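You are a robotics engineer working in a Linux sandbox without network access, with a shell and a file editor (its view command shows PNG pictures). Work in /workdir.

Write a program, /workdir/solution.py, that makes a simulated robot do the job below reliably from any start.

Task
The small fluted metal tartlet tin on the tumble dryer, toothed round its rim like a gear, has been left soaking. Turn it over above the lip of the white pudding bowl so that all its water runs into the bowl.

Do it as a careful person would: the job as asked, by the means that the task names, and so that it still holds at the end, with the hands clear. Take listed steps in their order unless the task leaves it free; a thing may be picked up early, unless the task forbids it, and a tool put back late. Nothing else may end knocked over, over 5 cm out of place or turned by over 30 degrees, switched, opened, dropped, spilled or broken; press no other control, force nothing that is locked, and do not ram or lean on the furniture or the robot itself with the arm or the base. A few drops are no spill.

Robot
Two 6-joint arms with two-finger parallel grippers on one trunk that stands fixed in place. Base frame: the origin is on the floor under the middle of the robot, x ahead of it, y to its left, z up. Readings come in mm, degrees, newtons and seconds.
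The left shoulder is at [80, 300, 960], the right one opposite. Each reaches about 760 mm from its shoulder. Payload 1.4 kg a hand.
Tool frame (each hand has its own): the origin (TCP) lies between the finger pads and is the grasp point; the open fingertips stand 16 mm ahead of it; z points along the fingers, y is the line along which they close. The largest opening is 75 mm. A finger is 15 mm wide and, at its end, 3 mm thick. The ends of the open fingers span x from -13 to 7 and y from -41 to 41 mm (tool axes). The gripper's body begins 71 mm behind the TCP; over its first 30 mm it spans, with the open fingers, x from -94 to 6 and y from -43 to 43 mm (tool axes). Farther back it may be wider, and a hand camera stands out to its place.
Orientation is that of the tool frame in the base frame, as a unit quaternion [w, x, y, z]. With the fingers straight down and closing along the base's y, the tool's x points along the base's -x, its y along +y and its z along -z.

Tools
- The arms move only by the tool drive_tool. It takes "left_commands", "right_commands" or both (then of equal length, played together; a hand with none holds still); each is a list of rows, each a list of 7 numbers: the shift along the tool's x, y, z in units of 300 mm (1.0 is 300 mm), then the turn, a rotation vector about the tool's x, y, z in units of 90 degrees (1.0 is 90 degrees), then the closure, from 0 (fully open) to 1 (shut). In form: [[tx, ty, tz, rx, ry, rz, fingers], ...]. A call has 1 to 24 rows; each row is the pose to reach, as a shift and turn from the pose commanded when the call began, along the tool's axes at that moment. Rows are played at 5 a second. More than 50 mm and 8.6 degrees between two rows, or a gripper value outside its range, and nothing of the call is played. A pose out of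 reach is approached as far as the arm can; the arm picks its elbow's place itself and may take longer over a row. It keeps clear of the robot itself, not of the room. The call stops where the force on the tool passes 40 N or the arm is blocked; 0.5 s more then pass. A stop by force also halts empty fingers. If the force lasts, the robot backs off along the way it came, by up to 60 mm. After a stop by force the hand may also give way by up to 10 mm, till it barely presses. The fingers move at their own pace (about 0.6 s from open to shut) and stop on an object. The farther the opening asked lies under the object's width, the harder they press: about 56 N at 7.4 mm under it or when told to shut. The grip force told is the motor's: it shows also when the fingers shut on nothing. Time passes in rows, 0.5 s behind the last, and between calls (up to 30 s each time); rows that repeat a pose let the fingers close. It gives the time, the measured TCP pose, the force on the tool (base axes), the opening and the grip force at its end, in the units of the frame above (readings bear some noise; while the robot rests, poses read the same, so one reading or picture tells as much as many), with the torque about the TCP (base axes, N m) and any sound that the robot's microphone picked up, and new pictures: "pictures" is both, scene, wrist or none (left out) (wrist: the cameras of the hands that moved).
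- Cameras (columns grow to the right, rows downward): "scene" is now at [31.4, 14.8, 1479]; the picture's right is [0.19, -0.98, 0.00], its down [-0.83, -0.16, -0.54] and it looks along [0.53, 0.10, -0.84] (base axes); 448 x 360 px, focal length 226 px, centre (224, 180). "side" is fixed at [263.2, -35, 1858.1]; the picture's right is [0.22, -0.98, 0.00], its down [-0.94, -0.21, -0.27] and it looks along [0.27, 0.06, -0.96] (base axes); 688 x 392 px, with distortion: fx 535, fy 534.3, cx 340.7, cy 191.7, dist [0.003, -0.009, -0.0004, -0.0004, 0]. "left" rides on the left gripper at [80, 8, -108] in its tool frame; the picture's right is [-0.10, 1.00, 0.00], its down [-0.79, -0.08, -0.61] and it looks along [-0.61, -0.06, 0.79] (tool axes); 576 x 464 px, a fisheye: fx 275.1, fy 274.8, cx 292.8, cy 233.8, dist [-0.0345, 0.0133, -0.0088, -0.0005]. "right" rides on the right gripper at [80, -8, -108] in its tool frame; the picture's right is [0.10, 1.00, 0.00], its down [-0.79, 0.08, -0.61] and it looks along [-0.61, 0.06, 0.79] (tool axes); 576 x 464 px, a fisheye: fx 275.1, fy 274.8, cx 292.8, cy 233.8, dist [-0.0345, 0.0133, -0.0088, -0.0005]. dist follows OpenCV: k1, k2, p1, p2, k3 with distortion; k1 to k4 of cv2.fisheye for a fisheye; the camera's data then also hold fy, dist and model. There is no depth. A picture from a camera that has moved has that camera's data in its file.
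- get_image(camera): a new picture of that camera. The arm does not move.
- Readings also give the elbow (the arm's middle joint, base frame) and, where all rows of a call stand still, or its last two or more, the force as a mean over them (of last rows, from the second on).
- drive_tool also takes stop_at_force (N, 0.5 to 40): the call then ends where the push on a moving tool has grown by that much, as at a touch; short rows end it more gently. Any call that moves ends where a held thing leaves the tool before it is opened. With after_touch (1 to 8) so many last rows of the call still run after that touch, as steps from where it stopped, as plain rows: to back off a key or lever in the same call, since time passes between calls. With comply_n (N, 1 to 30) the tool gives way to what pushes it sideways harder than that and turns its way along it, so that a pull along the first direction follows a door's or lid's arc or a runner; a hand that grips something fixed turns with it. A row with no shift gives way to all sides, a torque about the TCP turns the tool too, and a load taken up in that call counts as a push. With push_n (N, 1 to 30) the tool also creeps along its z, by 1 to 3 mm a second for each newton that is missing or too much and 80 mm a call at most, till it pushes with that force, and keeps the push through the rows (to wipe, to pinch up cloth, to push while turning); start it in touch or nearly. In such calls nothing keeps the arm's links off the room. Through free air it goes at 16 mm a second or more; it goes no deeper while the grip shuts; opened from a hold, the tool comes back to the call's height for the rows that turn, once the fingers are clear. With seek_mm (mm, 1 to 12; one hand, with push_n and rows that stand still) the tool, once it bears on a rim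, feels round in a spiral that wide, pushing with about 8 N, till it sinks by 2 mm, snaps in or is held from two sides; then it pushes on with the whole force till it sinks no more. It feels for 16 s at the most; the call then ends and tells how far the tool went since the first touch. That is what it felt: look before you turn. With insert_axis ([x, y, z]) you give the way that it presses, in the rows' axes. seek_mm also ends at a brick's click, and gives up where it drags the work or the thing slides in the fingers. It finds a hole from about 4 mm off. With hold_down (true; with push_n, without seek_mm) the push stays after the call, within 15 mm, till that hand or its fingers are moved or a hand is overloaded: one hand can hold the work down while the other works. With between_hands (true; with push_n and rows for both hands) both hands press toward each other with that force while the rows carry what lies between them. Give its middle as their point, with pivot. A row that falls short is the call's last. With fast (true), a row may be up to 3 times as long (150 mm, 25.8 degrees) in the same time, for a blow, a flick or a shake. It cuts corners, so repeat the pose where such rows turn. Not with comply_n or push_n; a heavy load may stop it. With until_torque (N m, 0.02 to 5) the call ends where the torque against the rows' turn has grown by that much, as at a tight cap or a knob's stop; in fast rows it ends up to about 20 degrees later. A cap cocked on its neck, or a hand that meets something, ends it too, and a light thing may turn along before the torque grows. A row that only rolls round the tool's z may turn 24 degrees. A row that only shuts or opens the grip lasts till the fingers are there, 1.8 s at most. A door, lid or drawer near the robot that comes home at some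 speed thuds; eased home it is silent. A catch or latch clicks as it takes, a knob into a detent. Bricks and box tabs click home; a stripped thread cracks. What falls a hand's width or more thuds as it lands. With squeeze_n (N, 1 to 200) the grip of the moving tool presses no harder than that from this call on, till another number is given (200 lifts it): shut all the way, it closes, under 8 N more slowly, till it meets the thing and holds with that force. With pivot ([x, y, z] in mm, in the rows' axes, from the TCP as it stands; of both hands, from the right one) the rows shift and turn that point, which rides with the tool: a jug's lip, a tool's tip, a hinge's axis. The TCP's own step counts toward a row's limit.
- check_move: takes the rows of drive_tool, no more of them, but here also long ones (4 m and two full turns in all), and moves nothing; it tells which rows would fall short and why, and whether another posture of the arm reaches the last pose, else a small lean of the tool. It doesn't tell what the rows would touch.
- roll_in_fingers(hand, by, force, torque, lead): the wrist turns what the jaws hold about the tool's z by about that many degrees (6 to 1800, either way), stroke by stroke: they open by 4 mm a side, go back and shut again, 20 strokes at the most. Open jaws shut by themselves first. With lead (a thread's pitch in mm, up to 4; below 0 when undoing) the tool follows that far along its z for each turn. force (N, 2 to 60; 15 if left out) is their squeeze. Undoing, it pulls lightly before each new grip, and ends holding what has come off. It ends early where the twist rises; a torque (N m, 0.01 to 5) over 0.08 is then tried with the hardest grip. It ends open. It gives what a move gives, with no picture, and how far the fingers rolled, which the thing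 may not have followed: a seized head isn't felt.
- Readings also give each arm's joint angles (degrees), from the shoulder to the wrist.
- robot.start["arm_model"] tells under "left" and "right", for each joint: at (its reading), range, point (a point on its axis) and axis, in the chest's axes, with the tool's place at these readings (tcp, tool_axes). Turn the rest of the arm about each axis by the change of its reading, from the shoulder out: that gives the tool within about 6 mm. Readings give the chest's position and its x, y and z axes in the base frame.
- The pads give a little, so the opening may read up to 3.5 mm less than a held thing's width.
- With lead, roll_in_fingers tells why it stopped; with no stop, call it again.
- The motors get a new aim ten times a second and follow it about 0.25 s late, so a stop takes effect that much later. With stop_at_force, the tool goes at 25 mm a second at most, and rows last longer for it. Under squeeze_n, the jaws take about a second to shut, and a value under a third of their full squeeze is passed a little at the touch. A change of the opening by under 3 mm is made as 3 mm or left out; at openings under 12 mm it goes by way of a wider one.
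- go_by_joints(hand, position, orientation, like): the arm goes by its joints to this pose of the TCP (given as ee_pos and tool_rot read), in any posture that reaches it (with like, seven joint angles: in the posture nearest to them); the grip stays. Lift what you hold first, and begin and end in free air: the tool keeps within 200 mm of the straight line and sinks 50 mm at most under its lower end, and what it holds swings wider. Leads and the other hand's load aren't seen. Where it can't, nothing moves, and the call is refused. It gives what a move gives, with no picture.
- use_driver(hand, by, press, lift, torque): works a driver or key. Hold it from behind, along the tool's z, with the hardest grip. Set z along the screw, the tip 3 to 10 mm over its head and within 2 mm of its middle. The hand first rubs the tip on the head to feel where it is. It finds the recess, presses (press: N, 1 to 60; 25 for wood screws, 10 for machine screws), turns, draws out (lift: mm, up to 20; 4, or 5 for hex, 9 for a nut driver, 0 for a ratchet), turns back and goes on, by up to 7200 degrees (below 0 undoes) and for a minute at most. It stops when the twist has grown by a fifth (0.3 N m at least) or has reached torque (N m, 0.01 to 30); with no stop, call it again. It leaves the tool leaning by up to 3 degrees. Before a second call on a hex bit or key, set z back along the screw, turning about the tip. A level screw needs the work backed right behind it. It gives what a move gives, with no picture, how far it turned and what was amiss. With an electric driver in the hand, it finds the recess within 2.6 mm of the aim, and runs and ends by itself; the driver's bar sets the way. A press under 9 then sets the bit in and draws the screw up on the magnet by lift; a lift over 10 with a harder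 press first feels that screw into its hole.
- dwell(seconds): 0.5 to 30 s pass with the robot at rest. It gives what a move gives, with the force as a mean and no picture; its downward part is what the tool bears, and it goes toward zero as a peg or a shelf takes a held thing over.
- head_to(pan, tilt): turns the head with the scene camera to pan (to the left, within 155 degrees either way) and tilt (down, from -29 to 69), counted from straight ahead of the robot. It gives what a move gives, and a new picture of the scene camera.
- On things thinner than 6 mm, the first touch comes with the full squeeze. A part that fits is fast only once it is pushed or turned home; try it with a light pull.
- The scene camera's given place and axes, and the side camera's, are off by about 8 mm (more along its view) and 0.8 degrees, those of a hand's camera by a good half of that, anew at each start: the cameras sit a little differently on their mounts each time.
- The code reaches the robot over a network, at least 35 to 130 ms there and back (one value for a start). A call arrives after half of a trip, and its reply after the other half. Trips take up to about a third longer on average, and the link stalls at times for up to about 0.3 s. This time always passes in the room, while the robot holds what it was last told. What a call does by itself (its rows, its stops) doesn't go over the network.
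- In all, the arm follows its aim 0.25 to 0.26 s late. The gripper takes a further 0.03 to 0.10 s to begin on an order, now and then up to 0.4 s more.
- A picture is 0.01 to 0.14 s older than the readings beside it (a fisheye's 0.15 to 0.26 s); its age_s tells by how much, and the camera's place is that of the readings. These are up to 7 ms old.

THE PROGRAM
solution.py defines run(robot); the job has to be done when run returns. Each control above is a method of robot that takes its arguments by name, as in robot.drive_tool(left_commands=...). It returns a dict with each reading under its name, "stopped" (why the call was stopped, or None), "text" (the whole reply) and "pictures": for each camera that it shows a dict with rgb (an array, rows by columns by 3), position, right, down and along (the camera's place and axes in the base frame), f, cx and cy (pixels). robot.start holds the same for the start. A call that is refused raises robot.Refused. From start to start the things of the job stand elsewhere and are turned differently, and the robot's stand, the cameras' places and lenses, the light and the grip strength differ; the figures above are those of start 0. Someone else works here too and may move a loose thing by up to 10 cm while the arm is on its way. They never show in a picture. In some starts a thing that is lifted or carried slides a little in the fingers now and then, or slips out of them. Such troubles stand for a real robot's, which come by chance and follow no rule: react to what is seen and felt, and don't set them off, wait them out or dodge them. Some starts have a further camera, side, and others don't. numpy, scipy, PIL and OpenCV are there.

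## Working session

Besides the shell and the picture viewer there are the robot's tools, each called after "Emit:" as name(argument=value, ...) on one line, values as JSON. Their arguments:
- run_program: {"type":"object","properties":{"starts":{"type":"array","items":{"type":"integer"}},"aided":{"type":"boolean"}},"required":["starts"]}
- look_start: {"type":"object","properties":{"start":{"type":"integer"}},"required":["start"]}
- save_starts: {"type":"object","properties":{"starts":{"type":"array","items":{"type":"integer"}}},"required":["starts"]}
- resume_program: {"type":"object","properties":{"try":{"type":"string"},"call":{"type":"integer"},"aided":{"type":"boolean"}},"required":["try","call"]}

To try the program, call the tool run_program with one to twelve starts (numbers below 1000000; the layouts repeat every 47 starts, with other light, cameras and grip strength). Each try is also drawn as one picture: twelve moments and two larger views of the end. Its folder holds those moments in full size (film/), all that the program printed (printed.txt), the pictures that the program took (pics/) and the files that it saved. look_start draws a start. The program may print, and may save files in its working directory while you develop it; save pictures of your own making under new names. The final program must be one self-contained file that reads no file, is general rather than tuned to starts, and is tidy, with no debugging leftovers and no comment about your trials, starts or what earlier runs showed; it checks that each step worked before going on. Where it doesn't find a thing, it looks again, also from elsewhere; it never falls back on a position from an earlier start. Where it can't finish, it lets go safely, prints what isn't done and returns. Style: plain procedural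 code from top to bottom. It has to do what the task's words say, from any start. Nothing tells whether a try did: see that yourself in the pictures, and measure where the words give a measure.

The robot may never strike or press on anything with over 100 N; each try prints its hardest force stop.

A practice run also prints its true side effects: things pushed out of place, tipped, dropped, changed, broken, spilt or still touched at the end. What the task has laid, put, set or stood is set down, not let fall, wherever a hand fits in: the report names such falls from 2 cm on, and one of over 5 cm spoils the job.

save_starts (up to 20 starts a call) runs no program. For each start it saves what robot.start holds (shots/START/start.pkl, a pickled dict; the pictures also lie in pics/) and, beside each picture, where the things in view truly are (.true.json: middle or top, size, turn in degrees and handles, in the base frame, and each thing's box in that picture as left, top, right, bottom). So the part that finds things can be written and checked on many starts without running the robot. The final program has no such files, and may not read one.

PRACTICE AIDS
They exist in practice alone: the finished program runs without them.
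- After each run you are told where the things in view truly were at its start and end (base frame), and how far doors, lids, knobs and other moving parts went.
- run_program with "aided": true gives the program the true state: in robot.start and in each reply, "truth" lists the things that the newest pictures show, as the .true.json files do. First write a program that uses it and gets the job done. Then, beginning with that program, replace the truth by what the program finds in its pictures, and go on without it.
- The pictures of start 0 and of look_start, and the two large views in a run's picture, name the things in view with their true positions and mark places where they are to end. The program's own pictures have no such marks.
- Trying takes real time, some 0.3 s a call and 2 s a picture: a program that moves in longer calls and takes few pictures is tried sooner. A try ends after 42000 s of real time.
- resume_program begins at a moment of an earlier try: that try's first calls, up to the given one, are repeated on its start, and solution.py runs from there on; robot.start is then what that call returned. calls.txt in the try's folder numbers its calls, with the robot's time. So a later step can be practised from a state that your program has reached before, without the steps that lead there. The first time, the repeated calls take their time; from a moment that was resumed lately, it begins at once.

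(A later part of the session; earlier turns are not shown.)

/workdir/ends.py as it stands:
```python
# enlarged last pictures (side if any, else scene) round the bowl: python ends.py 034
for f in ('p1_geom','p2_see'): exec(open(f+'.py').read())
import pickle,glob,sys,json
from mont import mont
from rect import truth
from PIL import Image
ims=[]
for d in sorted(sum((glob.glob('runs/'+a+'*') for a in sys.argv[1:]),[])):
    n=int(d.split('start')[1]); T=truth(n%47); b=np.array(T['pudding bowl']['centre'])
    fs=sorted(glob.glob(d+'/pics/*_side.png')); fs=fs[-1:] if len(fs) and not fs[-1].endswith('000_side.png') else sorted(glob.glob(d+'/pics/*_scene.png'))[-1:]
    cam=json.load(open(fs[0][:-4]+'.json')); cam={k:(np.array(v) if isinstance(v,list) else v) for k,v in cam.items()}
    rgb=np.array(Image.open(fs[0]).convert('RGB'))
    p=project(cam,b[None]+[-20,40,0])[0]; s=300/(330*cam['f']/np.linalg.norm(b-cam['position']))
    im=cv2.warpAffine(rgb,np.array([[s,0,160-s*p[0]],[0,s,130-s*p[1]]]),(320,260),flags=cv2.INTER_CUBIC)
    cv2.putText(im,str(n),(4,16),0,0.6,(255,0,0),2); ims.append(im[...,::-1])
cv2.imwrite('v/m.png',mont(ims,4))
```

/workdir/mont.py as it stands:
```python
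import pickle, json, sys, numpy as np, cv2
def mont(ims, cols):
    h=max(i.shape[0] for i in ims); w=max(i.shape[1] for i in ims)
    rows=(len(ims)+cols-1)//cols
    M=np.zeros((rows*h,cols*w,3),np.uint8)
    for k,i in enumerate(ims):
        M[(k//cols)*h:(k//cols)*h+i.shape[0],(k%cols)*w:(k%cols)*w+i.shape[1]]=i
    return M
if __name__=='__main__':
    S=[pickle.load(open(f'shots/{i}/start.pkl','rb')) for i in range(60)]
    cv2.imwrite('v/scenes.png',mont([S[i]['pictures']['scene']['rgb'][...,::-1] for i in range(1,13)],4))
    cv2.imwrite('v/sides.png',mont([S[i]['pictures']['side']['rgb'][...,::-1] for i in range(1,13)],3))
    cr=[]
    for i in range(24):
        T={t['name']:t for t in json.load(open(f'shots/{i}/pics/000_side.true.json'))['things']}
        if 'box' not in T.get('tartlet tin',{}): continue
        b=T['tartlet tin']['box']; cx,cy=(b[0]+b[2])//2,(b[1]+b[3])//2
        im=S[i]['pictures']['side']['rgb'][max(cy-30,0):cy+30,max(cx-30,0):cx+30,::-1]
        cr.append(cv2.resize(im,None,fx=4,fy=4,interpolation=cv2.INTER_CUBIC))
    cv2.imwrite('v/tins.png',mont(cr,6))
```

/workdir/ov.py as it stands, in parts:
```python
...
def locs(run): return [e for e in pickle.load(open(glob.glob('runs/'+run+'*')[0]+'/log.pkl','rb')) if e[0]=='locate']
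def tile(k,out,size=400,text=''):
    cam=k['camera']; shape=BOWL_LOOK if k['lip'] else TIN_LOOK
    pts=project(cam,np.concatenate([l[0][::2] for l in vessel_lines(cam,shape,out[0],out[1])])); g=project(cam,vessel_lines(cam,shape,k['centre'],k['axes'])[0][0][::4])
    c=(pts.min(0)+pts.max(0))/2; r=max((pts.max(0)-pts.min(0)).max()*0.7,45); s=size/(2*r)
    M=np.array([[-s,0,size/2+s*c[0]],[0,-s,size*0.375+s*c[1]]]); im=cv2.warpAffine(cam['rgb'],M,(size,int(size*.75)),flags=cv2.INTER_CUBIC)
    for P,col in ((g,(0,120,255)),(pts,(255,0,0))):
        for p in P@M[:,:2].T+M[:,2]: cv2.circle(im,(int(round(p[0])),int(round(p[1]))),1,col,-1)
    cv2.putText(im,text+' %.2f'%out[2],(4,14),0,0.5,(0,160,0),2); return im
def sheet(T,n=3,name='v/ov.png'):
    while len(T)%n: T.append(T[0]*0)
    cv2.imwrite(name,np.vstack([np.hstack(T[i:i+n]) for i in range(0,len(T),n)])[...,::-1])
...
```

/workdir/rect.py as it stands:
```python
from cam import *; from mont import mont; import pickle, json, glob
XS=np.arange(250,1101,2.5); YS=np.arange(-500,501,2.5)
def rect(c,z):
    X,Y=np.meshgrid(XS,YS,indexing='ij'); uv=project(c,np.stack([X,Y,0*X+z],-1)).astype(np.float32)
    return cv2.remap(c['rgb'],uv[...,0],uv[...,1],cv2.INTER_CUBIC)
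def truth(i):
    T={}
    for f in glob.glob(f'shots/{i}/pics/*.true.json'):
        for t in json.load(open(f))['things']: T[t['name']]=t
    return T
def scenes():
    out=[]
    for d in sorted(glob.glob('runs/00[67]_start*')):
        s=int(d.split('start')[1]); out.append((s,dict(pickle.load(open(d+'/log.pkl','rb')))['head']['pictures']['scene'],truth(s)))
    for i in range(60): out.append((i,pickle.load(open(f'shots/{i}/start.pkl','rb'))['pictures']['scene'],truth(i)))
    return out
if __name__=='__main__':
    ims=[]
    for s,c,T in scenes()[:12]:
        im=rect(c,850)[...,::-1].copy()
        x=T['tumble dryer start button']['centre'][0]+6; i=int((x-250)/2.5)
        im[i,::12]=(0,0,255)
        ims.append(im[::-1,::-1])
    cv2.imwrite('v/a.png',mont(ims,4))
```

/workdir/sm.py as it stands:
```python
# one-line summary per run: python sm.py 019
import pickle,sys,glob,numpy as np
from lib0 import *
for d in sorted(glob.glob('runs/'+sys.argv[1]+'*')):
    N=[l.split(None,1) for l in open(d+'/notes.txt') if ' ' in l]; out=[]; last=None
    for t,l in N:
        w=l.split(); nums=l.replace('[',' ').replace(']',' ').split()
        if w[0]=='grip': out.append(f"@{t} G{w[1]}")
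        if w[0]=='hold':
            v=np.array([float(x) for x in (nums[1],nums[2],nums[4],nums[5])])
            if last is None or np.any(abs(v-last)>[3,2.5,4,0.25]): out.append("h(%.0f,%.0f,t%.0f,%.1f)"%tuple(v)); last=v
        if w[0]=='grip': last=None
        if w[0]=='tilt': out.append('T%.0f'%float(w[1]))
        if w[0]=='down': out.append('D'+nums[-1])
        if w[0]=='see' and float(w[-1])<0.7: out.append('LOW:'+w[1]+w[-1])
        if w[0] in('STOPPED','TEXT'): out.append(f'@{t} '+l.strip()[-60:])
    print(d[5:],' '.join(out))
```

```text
truly, at the end (base frame, mm): tartlet tin middle [512.0, 54.0, 863.0], turned -87.0 degrees; pudding bowl middle [634.0, -288.0, 880.0], turned 165.0 degrees; sock middle [619.0, 398.0, 855.0], its own corners (two of the hem, then the upper outer ends) [[476.0, 527.0, 859.0], [553.0, 336.0, 852.0], [800.0, 313.0, 853.0], [799.0, 393.0, 855.0]], the middle of its top edge [571.0, 418.0, 852.0], 100% lying open; washing machine program dial middle [356.0, 555.0, 776.0], turned to -0.0 degrees (shut 0.0, open 315.0); sock middle [619.0, 668.0, 855.0], its own corners (two of the hem, then the upper outer ends) [[476.0, 797.0, 859.0], [553.0, 606.0, 852.0], [800.0, 583.0, 853.0], [799.0, 663.0, 855.0]], the middle of its top edge [571.0, 688.0, 852.0], 100% lying open; tumble dryer water tank middle [418.0, 108.0, 768.0], slid to 0.0 (shut 0.0, open 200.0); tumble dryer program dial middle [336.0, -75.0, 776.0], turned to -0.0 degrees (shut 0.0, open 315.0)
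truly, parts that move: washing machine start button slides from 0 (shut) to 2 (open) mm: -0 at the start, -0 to -0 on the way, -0 at the end; tumble dryer start button slides from 0 (shut) to 2 (open) mm: -0 at the start, -0 to -0 on the way, -0 at the end; tumble dryer power button slides from 0 (shut) to 2 (open) mm: -0 at the start, -0 to -0 on the way, -0 at the end; washing machine power button slides from 0 (shut) to 2 (open) mm: -0 at the start, -0 to -0 on the way, -0 at the end; tumble dryer water tank slides from 0 (shut) to 200 (open) mm: 0 at the start, 0 to 0 on the way, 0 at the end; tumble dryer program dial turns from 0 (shut) to 315 (open) degrees: -0 at the start, -0 to -0 on the way, -0 at the end; washing machine program dial turns from 0 (shut) to 315 (open) degrees: -0 at the start, -0 to -0 on the way, -0 at the end
Done: the water is in the bowl, and the empty tin stands on the dryer.

start 192: the program ran to its end; ended at 150 s after 110 calls; force stops 0; side effects: none; picture: runs/035_start192/film.png
truly, at the start (base frame, mm): tartlet tin middle [529.0, 101.0, 863.0], turned 104.0 degrees; pudding bowl middle [595.0, -151.0, 880.0], turned 51.0 degrees; washing machine start button middle [414.0, 295.0, 760.0], slid to -0.0 (shut 0.0, open 2.0); tumble dryer start button middle [394.0, -335.0, 760.0], slid to -0.0 (shut 0.0, open 2.0); tumble dryer power button middle [394.0, -230.0, 760.0], slid to -0.0 (shut 0.0, open 2.0); washing machine power button middle [414.0, 400.0, 760.0], slid to -0.0 (shut 0.0, open 2.0); tumble dryer water tank middle [468.0, 108.0, 768.0], slid to 0.0 (shut 0.0, open 200.0); tumble dryer program dial middle [386.0, -75.0, 776.0], turned to -0.0 degrees (shut 0.0, open 315.0); washing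 machine program dial middle [406.0, 555.0, 776.0], turned to -0.0 degrees (shut 0.0, open 315.0); sock middle [669.0, 398.0, 855.0], its own corners (two of the hem, then the upper outer ends) [[526.0, 527.0, 859.0], [603.0, 336.0, 852.0], [850.0, 313.0, 853.0], [849.0, 393.0, 855.0]], the middle of its top edge [621.0, 418.0, 852.0], 100% lying open; egg cup middle [720.0, 49.0, 877.0], turned -180.0 degrees
truly, at the end (base frame, mm): tartlet tin middle [538.0, 100.0, 863.0], turned 86.0 degrees; pudding bowl middle [595.0, -151.0, 880.0], turned 51.0 degrees; washing machine power button middle [414.0, 400.0, 760.0], slid to -0.0 (shut 0.0, open 2.0); washing machine start button middle [414.0, 295.0, 760.0], slid to -0.0 (shut 0.0, open 2.0); tumble dryer start button middle [394.0, -335.0, 760.0], slid to -0.0 (shut 0.0, open 2.0); washing machine program dial middle [406.0, 555.0, 776.0], turned to -0.0 degrees (shut 0.0, open 315.0); sock middle [669.0, 398.0, 855.0], its own corners (two of the hem, then the upper outer ends) [[526.0, 527.0, 859.0], [603.0, 336.0, 852.0], [850.0, 313.0, 853.0], [849.0, 393.0, 855.0]], the middle of its top edge [621.0, 418.0, 852.0], 100% lying open; tumble dryer power button middle [394.0, -230.0, 760.0], slid to -0.0 (shut 0.0, open 2.0); tumble dryer water tank middle [468.0, 108.0, 768.0], slid to 0.0 (shut 0.0, open 200.0); sock middle [669.0, 668.0, 855.0], its own corners (two of the hem, then the upper outer ends) [[526.0, 797.0, 859.0], [603.0, 606.0, 852.0], [850.0, 583.0, 853.0], [849.0, 663.0, 855.0]], the middle of its top edge [621.0, 688.0, 852.0], 100% lying open; tumble dryer program dial middle [386.0, -75.0, 776.0], turned to -0.0 degrees (shut 0.0, open 315.0); washing machine soap drawer middle [497.0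, 736.0, 770.0], slid to 0.0 (shut 0.0, open 200.0)
truly, parts that move: washing machine start button slides from 0 (shut) to 2 (open) mm: -0 at the start, -0 to -0 on the way, -0 at the end; tumble dryer start button slides from 0 (shut) to 2 (open) mm: -0 at the start, -0 to -0 on the way, -0 at the end; tumble dryer power button slides from 0 (shut) to 2 (open) mm: -0 at the start, -0 to -0 on the way, -0 at the end; washing machine power button slides from 0 (shut) to 2 (open) mm: -0 at the start, -0 to -0 on the way, -0 at the end; tumble dryer water tank slides from 0 (shut) to 200 (open) mm: 0 at the start, 0 to 0 on the way, 0 at the end; tumble dryer program dial turns from 0 (shut) to 315 (open) degrees: -0 at the start, -0 to -0 on the way, -0 at the end; washing machine program dial turns from 0 (shut) to 315 (open) degrees: -0 at the start, -0 to -0 on the way, -0 at the end; washing machine soap drawer slides from 0 (shut) to 200 (open) mm: 0 at the start, 0 to 0 on the way, 0 at the end
Done: the water is in the bowl, and the empty tin stands on the dryer.

start 194: the program ran to its end; ended at 127 s after 91 calls; force stops 0; side effects: none; picture: runs/035_start194/film.png
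truly, at the start (base frame, mm): tartlet tin middle [391.0, -83.0, 863.0], turned -33.0 degrees; pudding bowl middle [578.0, -240.0, 880.0], turned -119.0 degrees; tumble dryer start button middle [344.0, -285.0, 760.0], slid to -0.0 (shut 0.0, open 2.0); washing machine start button middle [364.0, 345.0, 760.0], slid to -0.0 (shut 0.0, open 2.0); tumble dryer power button middle [344.0, -180.0, 760.0], slid to -0.0 (shut 0.0, open 2.0); tumble dryer water tank middle [418.0, 158.0, 768.0], slid to 0.0 (shut 0.0, open 200.0); washing machine power button middle [364.0, 450.0, 760.0], slid to -0.0 (shut 0.0, open 2.0); sock middle [619.0, 448.0, 855.0], its own corners (two of the hem, then the upper outer ends) [[476.0, 577.0, 859.0], [553.0, 386.0, 852.0], [800.0, 363.0, 853.0], [799.0, 443.0, 855.0]], the middle of its top edge [571.0, 468.0, 852.0], 100% lying open; tumble dryer program dial middle [336.0, -25.0, 776.0], turned to -0.0 degrees (shut 0.0, open 315.0); washing machine program dial middle [356.0, 605.0, 776.0], turned to -0.0 degrees (shut 0.0, open 315.0); egg cup middle [670.0, 7.0, 877.0], turned -180.0 degrees
truly, at the end (base frame, mm): tartlet tin middle [400.0, -81.0, 863.0], turned -35.0 degrees; pudding bowl middle [578.0, -240.0, 880.0], turned -119.0 degrees; washing machine power button middle [364.0, 450.0, 760.0], slid to -0.0 (shut 0.0, open 2.0); washing machine start button middle [364.0, 345.0, 760.0], slid to -0.0 (shut 0.0, open 2.0); sock middle [619.0, 448.0, 855.0], its own corners (two of the hem, then the upper outer ends) [[476.0, 577.0, 859.0], [553.0, 386.0, 852.0], [800.0, 363.0, 853.0], [799.0, 443.0, 855.0]], the middle of its top edge [571.0, 468.0, 852.0], 100% lying open; washing machine program dial middle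 [356.0, 605.0, 776.0], turned to -0.0 degrees (shut 0.0, open 315.0); tumble dryer water tank middle [418.0, 158.0, 768.0], slid to 0.0 (shut 0.0, open 200.0); sock middle [619.0, 718.0, 855.0], its own corners (two of the hem, then the upper outer ends) [[476.0, 847.0, 859.0], [553.0, 656.0, 852.0], [800.0, 633.0, 853.0], [799.0, 713.0, 855.0]], the middle of its top edge [571.0, 738.0, 852.0], 100% lying open
truly, parts that move: tumble dryer start button slides from 0 (shut) to 2 (open) mm: -0 at the start, -0 to -0 on the way, -0 at the end; washing machine start button slides from 0 (shut) to 2 (open) mm: -0 at the start, -0 to -0 on the way, -0 at the end; tumble dryer power button slides from 0 (shut) to 2 (open) mm: -0 at the start, -0 to -0 on the way, -0 at the end; tumble dryer water tank slides from 0 (shut) to 200 (open) mm: 0 at the start, 0 to 0 on the way, 0 at the end; washing machine power button slides from 0 (shut) to 2 (open) mm: -0 at the start, -0 to -0 on the way, -0 at the end; tumble dryer program dial turns from 0 (shut) to 315 (open) degrees: -0 at the start, -0 to -0 on the way, -0 at the end; washing machine program dial turns from 0 (shut) to 315 (open) degrees: -0 at the start, -0 to -0 on the way, -0 at the end; tumble dryer door turns from 0 (shut) to 130 (open) degrees: 0 at the start, 0 to 0 on the way, 0 at the end
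Done: the water is in the bowl, and the empty tin stands on the dryer.

start 195: the program ran to its end; ended at 126 s after 88 calls; force stops 0; side effects: none; picture: runs/035_start195/film.png
truly, at the start (base frame, mm): tartlet tin middle [504.0, 84.0, 863.0], turned 178.0 degrees; pudding bowl middle [506.0, -116.0, 880.0], turned 31.0 degrees; tumble dryer start button middle [394.0, -285.0, 760.0], slid to -0.0 (shut 0.0, open 2.0); washing machine start button middle [414.0, 345.0, 760.0], slid to -0.0 (shut 0.0, open 2.0); tumble dryer power button middle [394.0, -180.0, 760.0], slid to -0.0 (shut 0.0, open 2.0); tumble dryer water tank middle [468.0, 158.0, 768.0], slid to 0.0 (shut 0.0, open 200.0); washing machine power button middle [414.0, 450.0, 760.0], slid to -0.0 (shut 0.0, open 2.0); tumble dryer program dial middle [386.0, -25.0, 776.0], turned to -0.0 degrees (shut 0.0, open 315.0); sock middle [669.0, 448.0, 855.0], its own corners (two of the hem, then the upper outer ends) [[526.0, 577.0, 859.0], [603.0, 386.0, 852.0], [850.0, 363.0, 853.0], [849.0, 443.0, 855.0]], the middle of its top edge [621.0, 468.0, 852.0], 100% lying open; washing machine program dial middle [406.0, 605.0, 776.0], turned to -0.0 degrees (shut 0.0, open 315.0); egg cup middle [815.0, 150.0, 877.0], turned -180.0 degrees
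truly, at the end (base frame, mm): tartlet tin middle [508.0, 84.0, 863.0], turned 174.0 degrees; pudding bowl middle [506.0, -116.0, 880.0], turned 31.0 degrees; washing machine power button middle [414.0, 450.0, 760.0], slid to -0.0 (shut 0.0, open 2.0); washing machine start button middle [414.0, 345.0, 760.0], slid to -0.0 (shut 0.0, open 2.0); tumble dryer start button middle [394.0, -285.0, 760.0], slid to -0.0 (shut 0.0, open 2.0); sock middle [669.0, 448.0, 855.0], its own corners (two of the hem, then the upper outer ends) [[526.0, 577.0, 859.0], [603.0, 386.0, 852.0], [850.0, 363.0, 853.0], [849.0, 443.0, 855.0]], the middle of its top edge [621.0, 468.0, 852.0], 100% lying open; washing machine program dial middle [406.0, 605.0, 776.0], turned to -0.0 degrees (shut 0.0, open 315.0); tumble dryer power button middle [394.0, -180.0, 760.0], slid to -0.0 (shut 0.0, open 2.0); tumble dryer water tank middle [468.0, 158.0, 768.0], slid to 0.0 (shut 0.0, open 200.0)
truly, parts that move: tumble dryer start button slides from 0 (shut) to 2 (open) mm: -0 at the start, -0 to -0 on the way, -0 at the end; washing machine start button slides from 0 (shut) to 2 (open) mm: -0 at the start, -0 to -0 on the way, -0 at the end; tumble dryer power button slides from 0 (shut) to 2 (open) mm: -0 at the start, -0 to -0 on the way, -0 at the end; tumble dryer water tank slides from 0 (shut) to 200 (open) mm: 0 at the start, 0 to 0 on the way, 0 at the end; washing machine power button slides from 0 (shut) to 2 (open) mm: -0 at the start, -0 to -0 on the way, -0 at the end; tumble dryer program dial turns from 0 (shut) to 315 (open) degrees: -0 at the start, -0 to -0 on the way, -0 at the end; washing machine program dial turns from 0 (shut) to 315 (open) degrees: -0 at the start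, -0 to -0 on the way, -0 at the end; tumble dryer door turns from 0 (shut) to 130 (open) degrees: 0 at the start, 0 to 0 on the way, 0 at the end
Done: the water is in the bowl, and the empty tin stands on the dryer.

start 196: the program ran to its end; ended at 148 s after 105 calls; force stops 0; side effects: none; picture: runs/035_start196/film.png
truly, at the start (base frame, mm): tartlet tin middle [489.0, 124.0, 863.0], turned -69.0 degrees; pudding bowl middle [608.0, -205.0, 880.0], turned 71.0 degrees; washing machine start button middle [414.0, 295.0, 760.0], slid to -0.0 (shut 0.0, open 2.0); tumble dryer start button middle [394.0, -335.0, 760.0], slid to -0.0 (shut 0.0, open 2.0); tumble dryer power button middle [394.0, -230.0, 760.0], slid to -0.0 (shut 0.0, open 2.0); washing machine power button middle [414.0, 400.0, 760.0], slid to -0.0 (shut 0.0, open 2.0); tumble dryer water tank middle [468.0, 108.0, 768.0], slid to 0.0 (shut 0.0, open 200.0); tumble dryer program dial middle [386.0, -75.0, 776.0], turned to -0.0 degrees (shut 0.0, open 315.0); washing machine program dial middle [406.0, 555.0, 776.0], turned to -0.0 degrees (shut 0.0, open 315.0); sock middle [669.0, 398.0, 855.0], its own corners (two of the hem, then the upper outer ends) [[526.0, 527.0, 859.0], [603.0, 336.0, 852.0], [850.0, 313.0, 853.0], [849.0, 393.0, 855.0]], the middle of its top edge [621.0, 418.0, 852.0], 100% lying open; egg cup middle [720.0, 196.0, 877.0], turned -180.0 degrees
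truly, at the end (base frame, mm): tartlet tin middle [498.0, 127.0, 863.0], turned -82.0 degrees; pudding bowl middle [608.0, -205.0, 880.0], turned 71.0 degrees; washing machine power button middle [414.0, 400.0, 760.0], slid to -0.0 (shut 0.0, open 2.0); tumble dryer start button middle [394.0, -335.0, 760.0], slid to -0.0 (shut 0.0, open 2.0); washing machine start button middle [414.0, 295.0, 760.0], slid to -0.0 (shut 0.0, open 2.0); washing machine program dial middle [406.0, 555.0, 776.0], turned to -0.0 degrees (shut 0.0, open 315.0); sock middle [669.0, 398.0, 855.0], its own corners (two of the hem, then the upper outer ends) [[526.0, 527.0, 859.0], [603.0, 336.0, 852.0], [850.0, 313.0, 853.0], [849.0, 393.0, 855.0]], the middle of its top edge [621.0, 418.0, 852.0], 100% lying open; tumble dryer power button middle [394.0, -230.0, 760.0], slid to -0.0 (shut 0.0, open 2.0); tumble dryer water tank middle [468.0, 108.0, 768.0], slid to 0.0 (shut 0.0, open 200.0); egg cup middle [720.0, 196.0, 877.0], turned -180.0 degrees; sock middle [669.0, 668.0, 855.0], its own corners (two of the hem, then the upper outer ends) [[526.0, 797.0, 859.0], [603.0, 606.0, 852.0], [850.0, 583.0, 853.0], [849.0, 663.0, 855.0]], the middle of its top edge [621.0, 688.0, 852.0], 100% lying open; tumble dryer program dial middle [386.0, -75.0, 776.0], turned to -0.0 degrees (shut 0.0, open 315.0)
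truly, parts that move: washing machine start button slides from 0 (shut) to 2 (open) mm: -0 at the start, -0 to -0 on the way, -0 at the end; tumble dryer start button slides from 0 (shut) to 2 (open) mm: -0 at the start, -0 to -0 on the way, -0 at the end; tumble dryer power button slides from 0 (shut) to 2 (open) mm: -0 at the start, -0 to -0 on the way, -0 at the end; washing machine power button slides from 0 (shut) to 2 (open) mm: -0 at the start, -0 to -0 on the way, -0 at the end; tumble dryer water tank slides from 0 (shut) to 200 (open) mm: 0 at the start, 0 to 0 on the way, 0 at the end; tumble dryer program dial turns from 0 (shut) to 315 (open) degrees: -0 at the start, -0 to -0 on the way, -0 at the end; washing machine program dial turns from 0 (shut) to 315 (open) degrees: -0 at the start, -0 to -0 on the way, -0 at the end
Done: the water is in the bowl, and the empty tin stands on the dryer.

start 198: the program ran to its end; ended at 145 s after 99 calls; force stops 0; side effects: none; picture: runs/035_start198/film.png
truly, at the start (base frame, mm): tartlet tin middle [632.0, 83.0, 863.0], turned -32.0 degrees; pudding bowl middle [733.0, -151.0, 880.0], turned 37.0 degrees; washing machine start button middle [314.0, 345.0, 760.0], slid to -0.0 (shut 0.0, open 2.0); tumble dryer water tank middle [368.0, 158.0, 768.0], slid to 0.0 (shut 0.0, open 200.0); washing machine power button middle [314.0, 450.0, 760.0], slid to -0.0 (shut 0.0, open 2.0); sock middle [569.0, 448.0, 855.0], its own corners (two of the hem, then the upper outer ends) [[426.0, 577.0, 859.0], [503.0, 386.0, 852.0], [750.0, 363.0, 853.0], [749.0, 443.0, 855.0]], the middle of its top edge [521.0, 468.0, 852.0], 100% lying open; tumble dryer program dial middle [286.0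, -25.0, 776.0], turned to -0.0 degrees (shut 0.0, open 315.0); washing machine program dial middle [306.0, 605.0, 776.0], turned to -0.0 degrees (shut 0.0, open 315.0); egg cup middle [812.0, 150.0, 877.0], turned -180.0 degrees
truly, at the end (base frame, mm): tartlet tin middle [624.0, 87.0, 863.0], turned -29.0 degrees; pudding bowl middle [733.0, -151.0, 880.0], turned 37.0 degrees; sock middle [569.0, 448.0, 855.0], its own corners (two of the hem, then the upper outer ends) [[426.0, 577.0, 859.0], [503.0, 386.0, 852.0], [750.0, 363.0, 853.0], [749.0, 443.0, 855.0]], the middle of its top edge [521.0, 468.0, 852.0], 100% lying open; washing machine program dial middle [306.0, 605.0, 776.0], turned to -0.0 degrees (shut 0.0, open 315.0); tumble dryer water tank middle [368.0, 158.0, 768.0], slid to 0.0 (shut 0.0, open 200.0); sock middle [569.0, 718.0, 855.0], its own corners (two of the hem, then the upper outer ends) [[426.0, 847.0, 859.0], [503.0, 656.0, 852.0], [750.0, 633.0, 853.0], [749.0, 713.0, 855.0]], the middle of its top edge [521.0, 738.0, 852.0], 100% lying open
truly, parts that move: washing machine start button slides from 0 (shut) to 2 (open) mm: -0 at the start, -0 to -0 on the way, -0 at the end; tumble dryer water tank slides from 0 (shut) to 200 (open) mm: 0 at the start, 0 to 0 on the way, 0 at the end; washing machine power button slides from 0 (shut) to 2 (open) mm: -0 at the start, -0 to -0 on the way, -0 at the end; tumble dryer program dial turns from 0 (shut) to 315 (open) degrees: -0 at the start, -0 to -0 on the way, -0 at the end; washing machine program dial turns from 0 (shut) to 315 (open) degrees: -0 at the start, -0 to -0 on the way, -0 at the end
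Done: the water is in the bowl, and the empty tin stands on the dryer.

start 199: the program ran to its end; ended at 143 s after 94 calls; force stops 0; side effects: none; picture: runs/035_start199/film.png
truly, at the start (base frame, mm): tartlet tin middle [440.0, 33.0, 863.0], turned -137.0 degrees; pudding bowl middle [477.0, -213.0, 880.0], turned -10.0 degrees; washing machine start button middle [364.0, 295.0, 760.0], slid to -0.0 (shut 0.0, open 2.0); tumble dryer start button middle [344.0, -335.0, 760.0], slid to -0.0 (shut 0.0, open 2.0); tumble dryer power button middle [344.0, -230.0, 760.0], slid to -0.0 (shut 0.0, open 2.0); washing machine power button middle [364.0, 400.0, 760.0], slid to -0.0 (shut 0.0, open 2.0); tumble dryer water tank middle [418.0, 108.0, 768.0], slid to 0.0 (shut 0.0, open 200.0); tumble dryer program dial middle [336.0, -75.0, 776.0], turned to -0.0 degrees (shut 0.0, open 315.0); sock middle [619.0, 398.0, 855.0], its own corners (two of the hem, then the upper outer ends) [[476.0, 527.0, 859.0], [553.0, 336.0, 852.0], [800.0, 313.0, 853.0], [799.0, 393.0, 855.0]], the middle of its top edge [571.0, 418.0, 852.0], 100% lying open; washing machine program dial middle [356.0, 555.0, 776.0], turned to -0.0 degrees (shut 0.0, open 315.0); egg cup middle [731.0, 100.0, 877.0], turned -180.0 degrees; sock middle [619.0, 668.0, 855.0], its own corners (two of the hem, then the upper outer ends) [[476.0, 797.0, 859.0], [553.0, 606.0, 852.0], [800.0, 583.0, 853.0], [799.0, 663.0, 855.0]], the middle of its top edge [571.0, 688.0, 852.0], 100% lying open
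truly, at the end (base frame, mm): tartlet tin middle [451.0, 36.0, 863.0], turned -143.0 degrees; pudding bowl middle [477.0, -213.0, 880.0], turned -10.0 degrees; washing machine power button middle [364.0, 400.0, 760.0], slid to -0.0 (shut 0.0, open 2.0); tumble dryer start button middle [344.0, -335.0, 760.0], slid to -0.0 (shut 0.0, open 2.0); sock middle [619.0, 398.0, 855.0], its own corners (two of the hem, then the upper outer ends) [[476.0, 527.0, 859.0], [553.0, 336.0, 852.0], [800.0, 313.0, 853.0], [799.0, 393.0, 855.0]], the middle of its top edge [571.0, 418.0, 852.0], 100% lying open; washing machine start button middle [364.0, 295.0, 760.0], slid to -0.0 (shut 0.0, open 2.0); washing machine program dial middle [356.0, 555.0, 776.0], turned to -0.0 degrees (shut 0.0, open 315.0); sock middle [619.0, 668.0, 855.0], its own corners (two of the hem, then the upper outer ends) [[476.0, 797.0, 859.0], [553.0, 606.0, 852.0], [800.0, 583.0, 853.0], [799.0, 663.0, 855.0]], the middle of its top edge [571.0, 688.0, 852.0], 100% lying open; tumble dryer water tank middle [418.0, 108.0, 768.0], slid to 0.0 (shut 0.0, open 200.0); tumble dryer program dial middle [336.0, -75.0, 776.0], turned to -0.0 degrees (shut 0.0, open 315.0); washing machine soap drawer middle [447.0, 736.0, 770.0], slid to 0.0 (shut 0.0, open 200.0)
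truly, parts that move: washing machine start button slides from 0 (shut) to 2 (open) mm: -0 at the start, -0 to -0 on the way, -0 at the end; tumble dryer start button slides from 0 (shut) to 2 (open) mm: -0 at the start, -0 to -0 on the way, -0 at the end; tumble dryer power button slides from 0 (shut) to 2 (open) mm: -0 at the start, -0 to -0 on the way, -0 at the end; washing machine power button slides from 0 (shut) to 2 (open) mm: -0 at the start, -0 to -0 on the way, -0 at the end; tumble dryer water tank slides from 0 (shut) to 200 (open) mm: 0 at the start, 0 to 0 on the way, 0 at the end; tumble dryer program dial turns from 0 (shut) to 315 (open) degrees: -0 at the start, -0 to -0 on the way, -0 at the end; washing machine program dial turns from 0 (shut) to 315 (open) degrees: -0 at the start, -0 to -0 on the way, -0 at the end; washing machine soap drawer slides from 0 (shut) to 200 (open) mm: 0 at the start, 0 to 0 on the way, 0 at the end
Done: the water is in the bowl, and the empty tin stands on the dryer.

start 200: the program ran to its end; ended at 115 s after 81 calls; force stops 0; side effects: none; picture: runs/035_start200/film.png
truly, at the start (base frame, mm): tartlet tin middle [449.0, -66.0, 863.0], turned 72.0 degrees; pudding bowl middle [462.0, -247.0, 880.0], turned -13.0 degrees; tumble dryer start button middle [344.0, -285.0, 760.0], slid to -0.0 (shut 0.0, open 2.0); washing machine start button middle [364.0, 345.0, 760.0], slid to -0.0 (shut 0.0, open 2.0); tumble dryer power button middle [344.0, -180.0, 760.0], slid to -0.0 (shut 0.0, open 2.0); tumble dryer water tank middle [418.0, 158.0, 768.0], slid to 0.0 (shut 0.0, open 200.0); washing machine power button middle [364.0, 450.0, 760.0], slid to -0.0 (shut 0.0, open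 2.0); sock middle [619.0, 448.0, 855.0], its own corners (two of the hem, then the upper outer ends) [[476.0, 577.0, 859.0], [553.0, 386.0, 852.0], [800.0, 363.0, 853.0], [799.0, 443.0, 855.0]], the middle of its top edge [571.0, 468.0, 852.0], 100% lying open; tumble dryer program dial middle [336.0, -25.0, 776.0], turned to -0.0 degrees (shut 0.0, open 315.0); washing machine program dial middle [356.0, 605.0, 776.0], turned to -0.0 degrees (shut 0.0, open 315.0); egg cup middle [670.0, 4.0, 877.0], turned -180.0 degrees
truly, at the end (base frame, mm): tartlet tin middle [451.0, -66.0, 863.0], turned 65.0 degrees; pudding bowl middle [462.0, -247.0, 880.0], turned -13.0 degrees; washing machine start button middle [364.0, 345.0, 760.0], slid to -0.0 (shut 0.0, open 2.0); washing machine power button middle [364.0, 450.0, 760.0], slid to -0.0 (shut 0.0, open 2.0); sock middle [619.0, 448.0, 855.0], its own corners (two of the hem, then the upper outer ends) [[476.0, 577.0, 859.0], [553.0, 386.0, 852.0], [800.0, 363.0, 853.0], [799.0, 443.0, 855.0]], the middle of its top edge [571.0, 468.0, 852.0], 100% lying open; tumble dryer start button middle [344.0, -285.0, 760.0], slid to -0.0 (shut 0.0, open 2.0); washing machine program dial middle [356.0, 605.0, 776.0], turned to -0.0 degrees (shut 0.0, open 315.0); tumble dryer water tank middle [418.0, 158.0, 768.0], slid to 0.0 (shut 0.0, open 200.0); tumble dryer power button middle [344.0, -180.0, 760.0], slid to -0.0 (shut 0.0, open 2.0); sock middle [619.0, 718.0, 855.0], its own corners (two of the hem, then the upper outer ends) [[476.0, 847.0, 859.0], [553.0, 656.0, 852.0], [800.0, 633.0, 853.0], [799.0, 713.0, 855.0]], the middle of its top edge [571.0, 738.0, 852.0], 100% lying open
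truly, parts that move: tumble dryer start button slides from 0 (shut) to 2 (open) mm: -0 at the start, -0 to -0 on the way, -0 at the end; washing machine start button slides from 0 (shut) to 2 (open) mm: -0 at the start, -0 to -0 on the way, -0 at the end; tumble dryer power button slides from 0 (shut) to 2 (open) mm: -0 at the start, -0 to -0 on the way, -0 at the end; tumble dryer water tank slides from 0 (shut) to 200 (open) mm: 0 at the start, 0 to 0 on the way, 0 at the end; washing machine power button slides from 0 (shut) to 2 (open) mm: -0 at the start, -0 to -0 on the way, -0 at the end; tumble dryer program dial turns from 0 (shut) to 315 (open) degrees: -0 at the start, -0 to -0 on the way, -0 at the end; washing machine program dial turns from 0 (shut) to 315 (open) degrees: -0 at the start, -0 to -0 on the way, -0 at the end; tumble dryer door turns from 0 (shut) to 130 (open) degrees: 0 at the start, 0 to 0 on the way, 0 at the end
Done: the water is in the bowl, and the empty tin stands on the dryer.

start 201: the program ran to its end; ended at 126 s after 91 calls; force stops 0; side effects: none; picture: runs/035_start201/film.png
truly, at the start (base frame, mm): tartlet tin middle [525.0, 76.0, 863.0], turned 65.0 degrees; pudding bowl middle [703.0, -21.0, 880.0], turned -26.0 degrees; tumble dryer start button middle [394.0, -285.0, 760.0], slid to -0.0 (shut 0.0, open 2.0); washing machine start button middle [414.0, 345.0, 760.0], slid to -0.0 (shut 0.0, open 2.0); tumble dryer power button middle [394.0, -180.0, 760.0], slid to -0.0 (shut 0.0, open 2.0); tumble dryer water tank middle [468.0, 158.0, 768.0], slid to 0.0 (shut 0.0, open 200.0); washing machine power button middle [414.0, 450.0, 760.0], slid to -0.0 (shut 0.0, open 2.0);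 tumble dryer program dial middle [386.0, -25.0, 776.0], turned to -0.0 degrees (shut 0.0, open 315.0); sock middle [669.0, 448.0, 855.0], its own corners (two of the hem, then the upper outer ends) [[526.0, 577.0, 859.0], [603.0, 386.0, 852.0], [850.0, 363.0, 853.0], [849.0, 443.0, 855.0]], the middle of its top edge [621.0, 468.0, 852.0], 100% lying open; washing machine program dial middle [406.0, 605.0, 776.0], turned to -0.0 degrees (shut 0.0, open 315.0); egg cup middle [792.0, 150.0, 877.0], turned -180.0 degrees
truly, at the end (base frame, mm): tartlet tin middle [529.0, 73.0, 863.0], turned 62.0 degrees; pudding bowl middle [703.0, -21.0, 880.0], turned -26.0 degrees; tumble dryer start button middle [394.0, -285.0, 760.0], slid to -0.0 (shut 0.0, open 2.0); washing machine program dial middle [406.0, 605.0, 776.0], turned to -0.0 degrees (shut 0.0, open 315.0); sock middle [669.0, 448.0, 855.0], its own corners (two of the hem, then the upper outer ends) [[526.0, 577.0, 859.0], [603.0, 386.0, 852.0], [850.0, 363.0, 853.0], [849.0, 443.0, 855.0]], the middle of its top edge [621.0, 468.0, 852.0], 100% lying open; tumble dryer power button middle [394.0, -180.0, 760.0], slid to -0.0 (shut 0.0, open 2.0); tumble dryer water tank middle [468.0, 158.0, 768.0], slid to 0.0 (shut 0.0, open 200.0)
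truly, parts that move: tumble dryer start button slides from 0 (shut) to 2 (open) mm: -0 at the start, -0 to -0 on the way, -0 at the end; washing machine start button slides from 0 (shut) to 2 (open) mm: -0 at the start, -0 to -0 on the way, -0 at the end; tumble dryer power button slides from 0 (shut) to 2 (open) mm: -0 at the start, -0 to -0 on the way, -0 at the end; tumble dryer water tank slides from 0 (shut) to 200 (open) mm: 0 at the start, 0 to 0 on the way, 0 at the end; washing machine power button slides from 0 (shut) to 2 (open) mm: -0 at the start, -0 to -0 on the way, -0 at the end; tumble dryer program dial turns from 0 (shut) to 315 (open) degrees: -0 at the start, -0 to -0 on the way, -0 at the end; washing machine program dial turns from 0 (shut) to 315 (open) degrees: -0 at the start, -0 to -0 on the way, -0 at the end
Done: the water is in the bowl, and the empty tin stands on the dryer.
```

```bash
cd /workdir; python sm.py 035; for n in 188 190; do grep -E "survey|see (confirm|approach)|grip" runs/035_start$n/notes.txt | cut -c1-120 | head -14; echo; done; python ends.py 035
```

```text
035_start188 LOW:approach0.63 @54 G1.8 h(26,4,t0,1.8) T136 D-1.3
035_start189 @44 G7.7 @64 G1.6 h(26,3,t0,1.6) LOW:measure_hold0.69 h(28,-2,t0,1.6) LOW:measure_hold0.62 T130 D-0.1
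035_start190 @38 G7.7 @89 G1.8 h(29,0,t0,1.8) h(20,1,t6,1.8) h(20,1,t0,1.8) h(25,2,t0,1.8) T139 D-2.7
035_start191 @43 G8.0 @63 G2.0 h(24,4,t0,2.0) T133 D-0.5
035_start192 @35 G7.1 @58 G1.9 h(27,1,t0,1.9) LOW:measure_hold0.63 h(27,2,t7,1.9) h(27,2,t1,1.9) LOW:measure_hold0.68 T132 D-0.5
035_start194 @29 G7.7 @48 G1.8 h(26,3,t0,1.8) T129 D-0.5
035_start195 @35 G1.6 h(23,6,t0,1.6) h(26,3,t1,1.8) LOW:measure_hold0.64 h(26,7,t0,1.6) T141 h(27,2,t0,1.6) D-1.3
035_start196 @39 G7.4 @61 G1.8 h(24,4,t0,1.8) LOW:measure_hold0.69 h(27,2,t0,1.8) T133 D-1.7
035_start198 @35 G7.8 @55 G1.6 h(27,2,t0,1.6) LOW:measure_hold0.68 T135 h(24,3,t6,1.6) h(25,3,t0,1.6) D0.3
035_start199 @34 G7.2 @53 G1.7 h(24,3,t0,1.7) h(27,1,t0,1.7) T133 D-0.1
035_start200 @32 G1.6 h(24,2,t0,1.6) h(28,-0,t0,1.6) h(29,-3,t1,1.6) T130 D-1.5
035_start201 LOW:approach0.62 @45 G1.7 h(27,-0,t0,1.7) T138 D-0.9
12 survey (array([572., 168.]), array([568.,   8.]), array([412., 224.]), 150, np.float64(0.89), 0.07)
16 see confirm_tin tin d [  3.  -11.3 -30.8] turn [-4.1 -4.3 -0. ] 0.75
24 see approach tin d [-4.5 -2.2 28.7] turn [5.2 5.4 0. ] 0.88
31 survey (array([572., 168.]), array([568.,   8.]), array([412., 224.]), 149, np.float64(0.89), 0.07)
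35 see confirm_tin tin d [-8.8 -3.2 23.7] turn [5.4 5.4 0. ] 0.82
44 see approach tin d [-2.4  4.4  1.5] turn [-0.6  1.7 -0. ] 0.63
49 see approach tin d [ 0.3  1.6 -0.1] turn [-0.3  0.1  0. ] 0.78
54 grip 1.8 14.53 (np.float64(-55.31257375556644), 45, 1)
141 survey (array([576., 164.]), array([572.,   8.]), array([412., 224.]), 148, np.float64(0.87), 0.2)

10 survey (array([704., 116.]), array([632., -80.]), array([400., 220.]), 185, np.float64(0.84), 0.08)
16 see confirm_tin tin d [-12.6  -1.5 -18.9] turn [-0.4  5.3 -0. ] 0.78
27 see approach tin d [ 6.2 -1.2 -2.7] turn [2.4 3.5 0. ] 0.82
30 see approach tin d [-2.6 -5.4  1.8] turn [ 2.3  0.7 -0. ] 0.81
38 grip 7.7 37.15 (np.float64(23.421591689296225), 40, -1)
51 see approach tin d [ 5.6 15.   2. ] turn [ 1.1 -0.9 -0. ] 0.84
58 survey (array([708., 116.]), array([632., -80.]), array([400., 220.]), 195, np.float64(0.85), 0.08)
63 see confirm_tin tin d [ 6.5  8.6 -1.2] turn [1.2 0.9 0. ] 0.85
73 see approach tin d [-14.3  -3.5  -5.6] turn [-4.  2.  0.] 0.82
79 see approach tin d [ 1.  -0.4  1.1] turn [-1.8 -0.1 -0. ] 0.97
89 grip 1.8 38.74 (np.float64(-56.20957201897258), 35, 1)
182 survey (array([716., 112.]), array([632., -80.]), array([400., 220.]), 194, np.float64(0.87), 0.25)
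```

View /workdir/v/m.png

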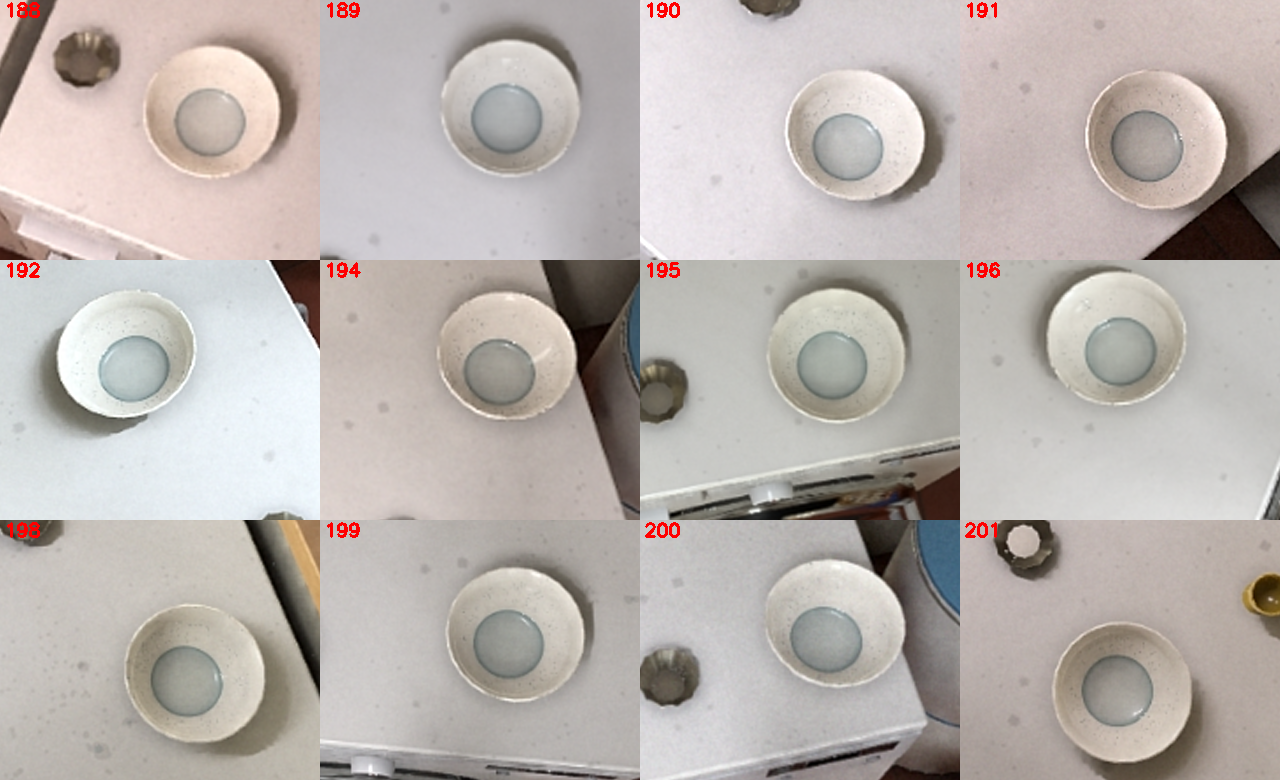

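```bash
cd /workdir && cat > t41.py <<'EOF'
from ov import *
T=[]
for run,idx in (('035_start188',(0,1,2)),('035_start190',(3,4,5))):
    L=locs(run)
    for i in idx: T.append(tile(L[i][2],L[i][3],text=run[-3:]+' %d'%i))
sheet(T)
np.set_printoptions(precision=0,suppress=True,linewidth=200)
import glob
C=[];A=[]
for d in sorted(glob.glob('runs/02[1-4]*')+glob.glob('runs/03[45]*')):
    for e in locs(d[5:]):
        v=e[3][0]-e[2]['centre']
        if 'confirm_tin' in e[1]: C.append(v)
        elif 'approach' in e[1] and e[2]['span']==50: A.append(v)
C=np.array(C);A=np.array(A)
print('confirm z',np.sort(C[:,2])); print('station1 |d|',np.sort(np.linalg.norm(A,axis=1))); print('station1 z',np.sort(A[:,2])[[0,1,2,-3,-2,-1]])
EOF
python t41.py
```

```text
confirm z [-31. -19. -11. -10.  -9.  -9.  -8.  -8.  -8.  -7.  -7.  -6.  -5.  -4.  -3.  -2.  -2.  -1.  -0.  -0.  -0.  -0.   0.   0.   0.   0.   0.   1.   1.   1.   2.   2.   2.   3.   3.   3.   4.   4.   4.
   4.   5.   6.   6.   7.   7.   7.   9.   9.  10.  13.  13.  14.  14.  15.  15.  21.  22.  22.  24.  25.  26.]
station1 |d| [ 1.  1.  1.  1.  1.  1.  1.  1.  2.  2.  2.  2.  2.  2.  2.  2.  3.  3.  3.  3.  3.  3.  3.  3.  3.  4.  4.  4.  4.  4.  5.  5.  5.  5.  5.  5.  5.  5.  5.  6.  6.  6.  6.  6.  6.  6.  7.  7.  7.
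  7.  7.  8.  8.  8.  8.  8.  8.  8.  9.  9.  9. 10. 10. 10. 10. 10. 11. 11. 11. 11. 16. 16. 27. 29. 29.]
station1 z [-20. -17.  -6.   4.   7.  29.]
```

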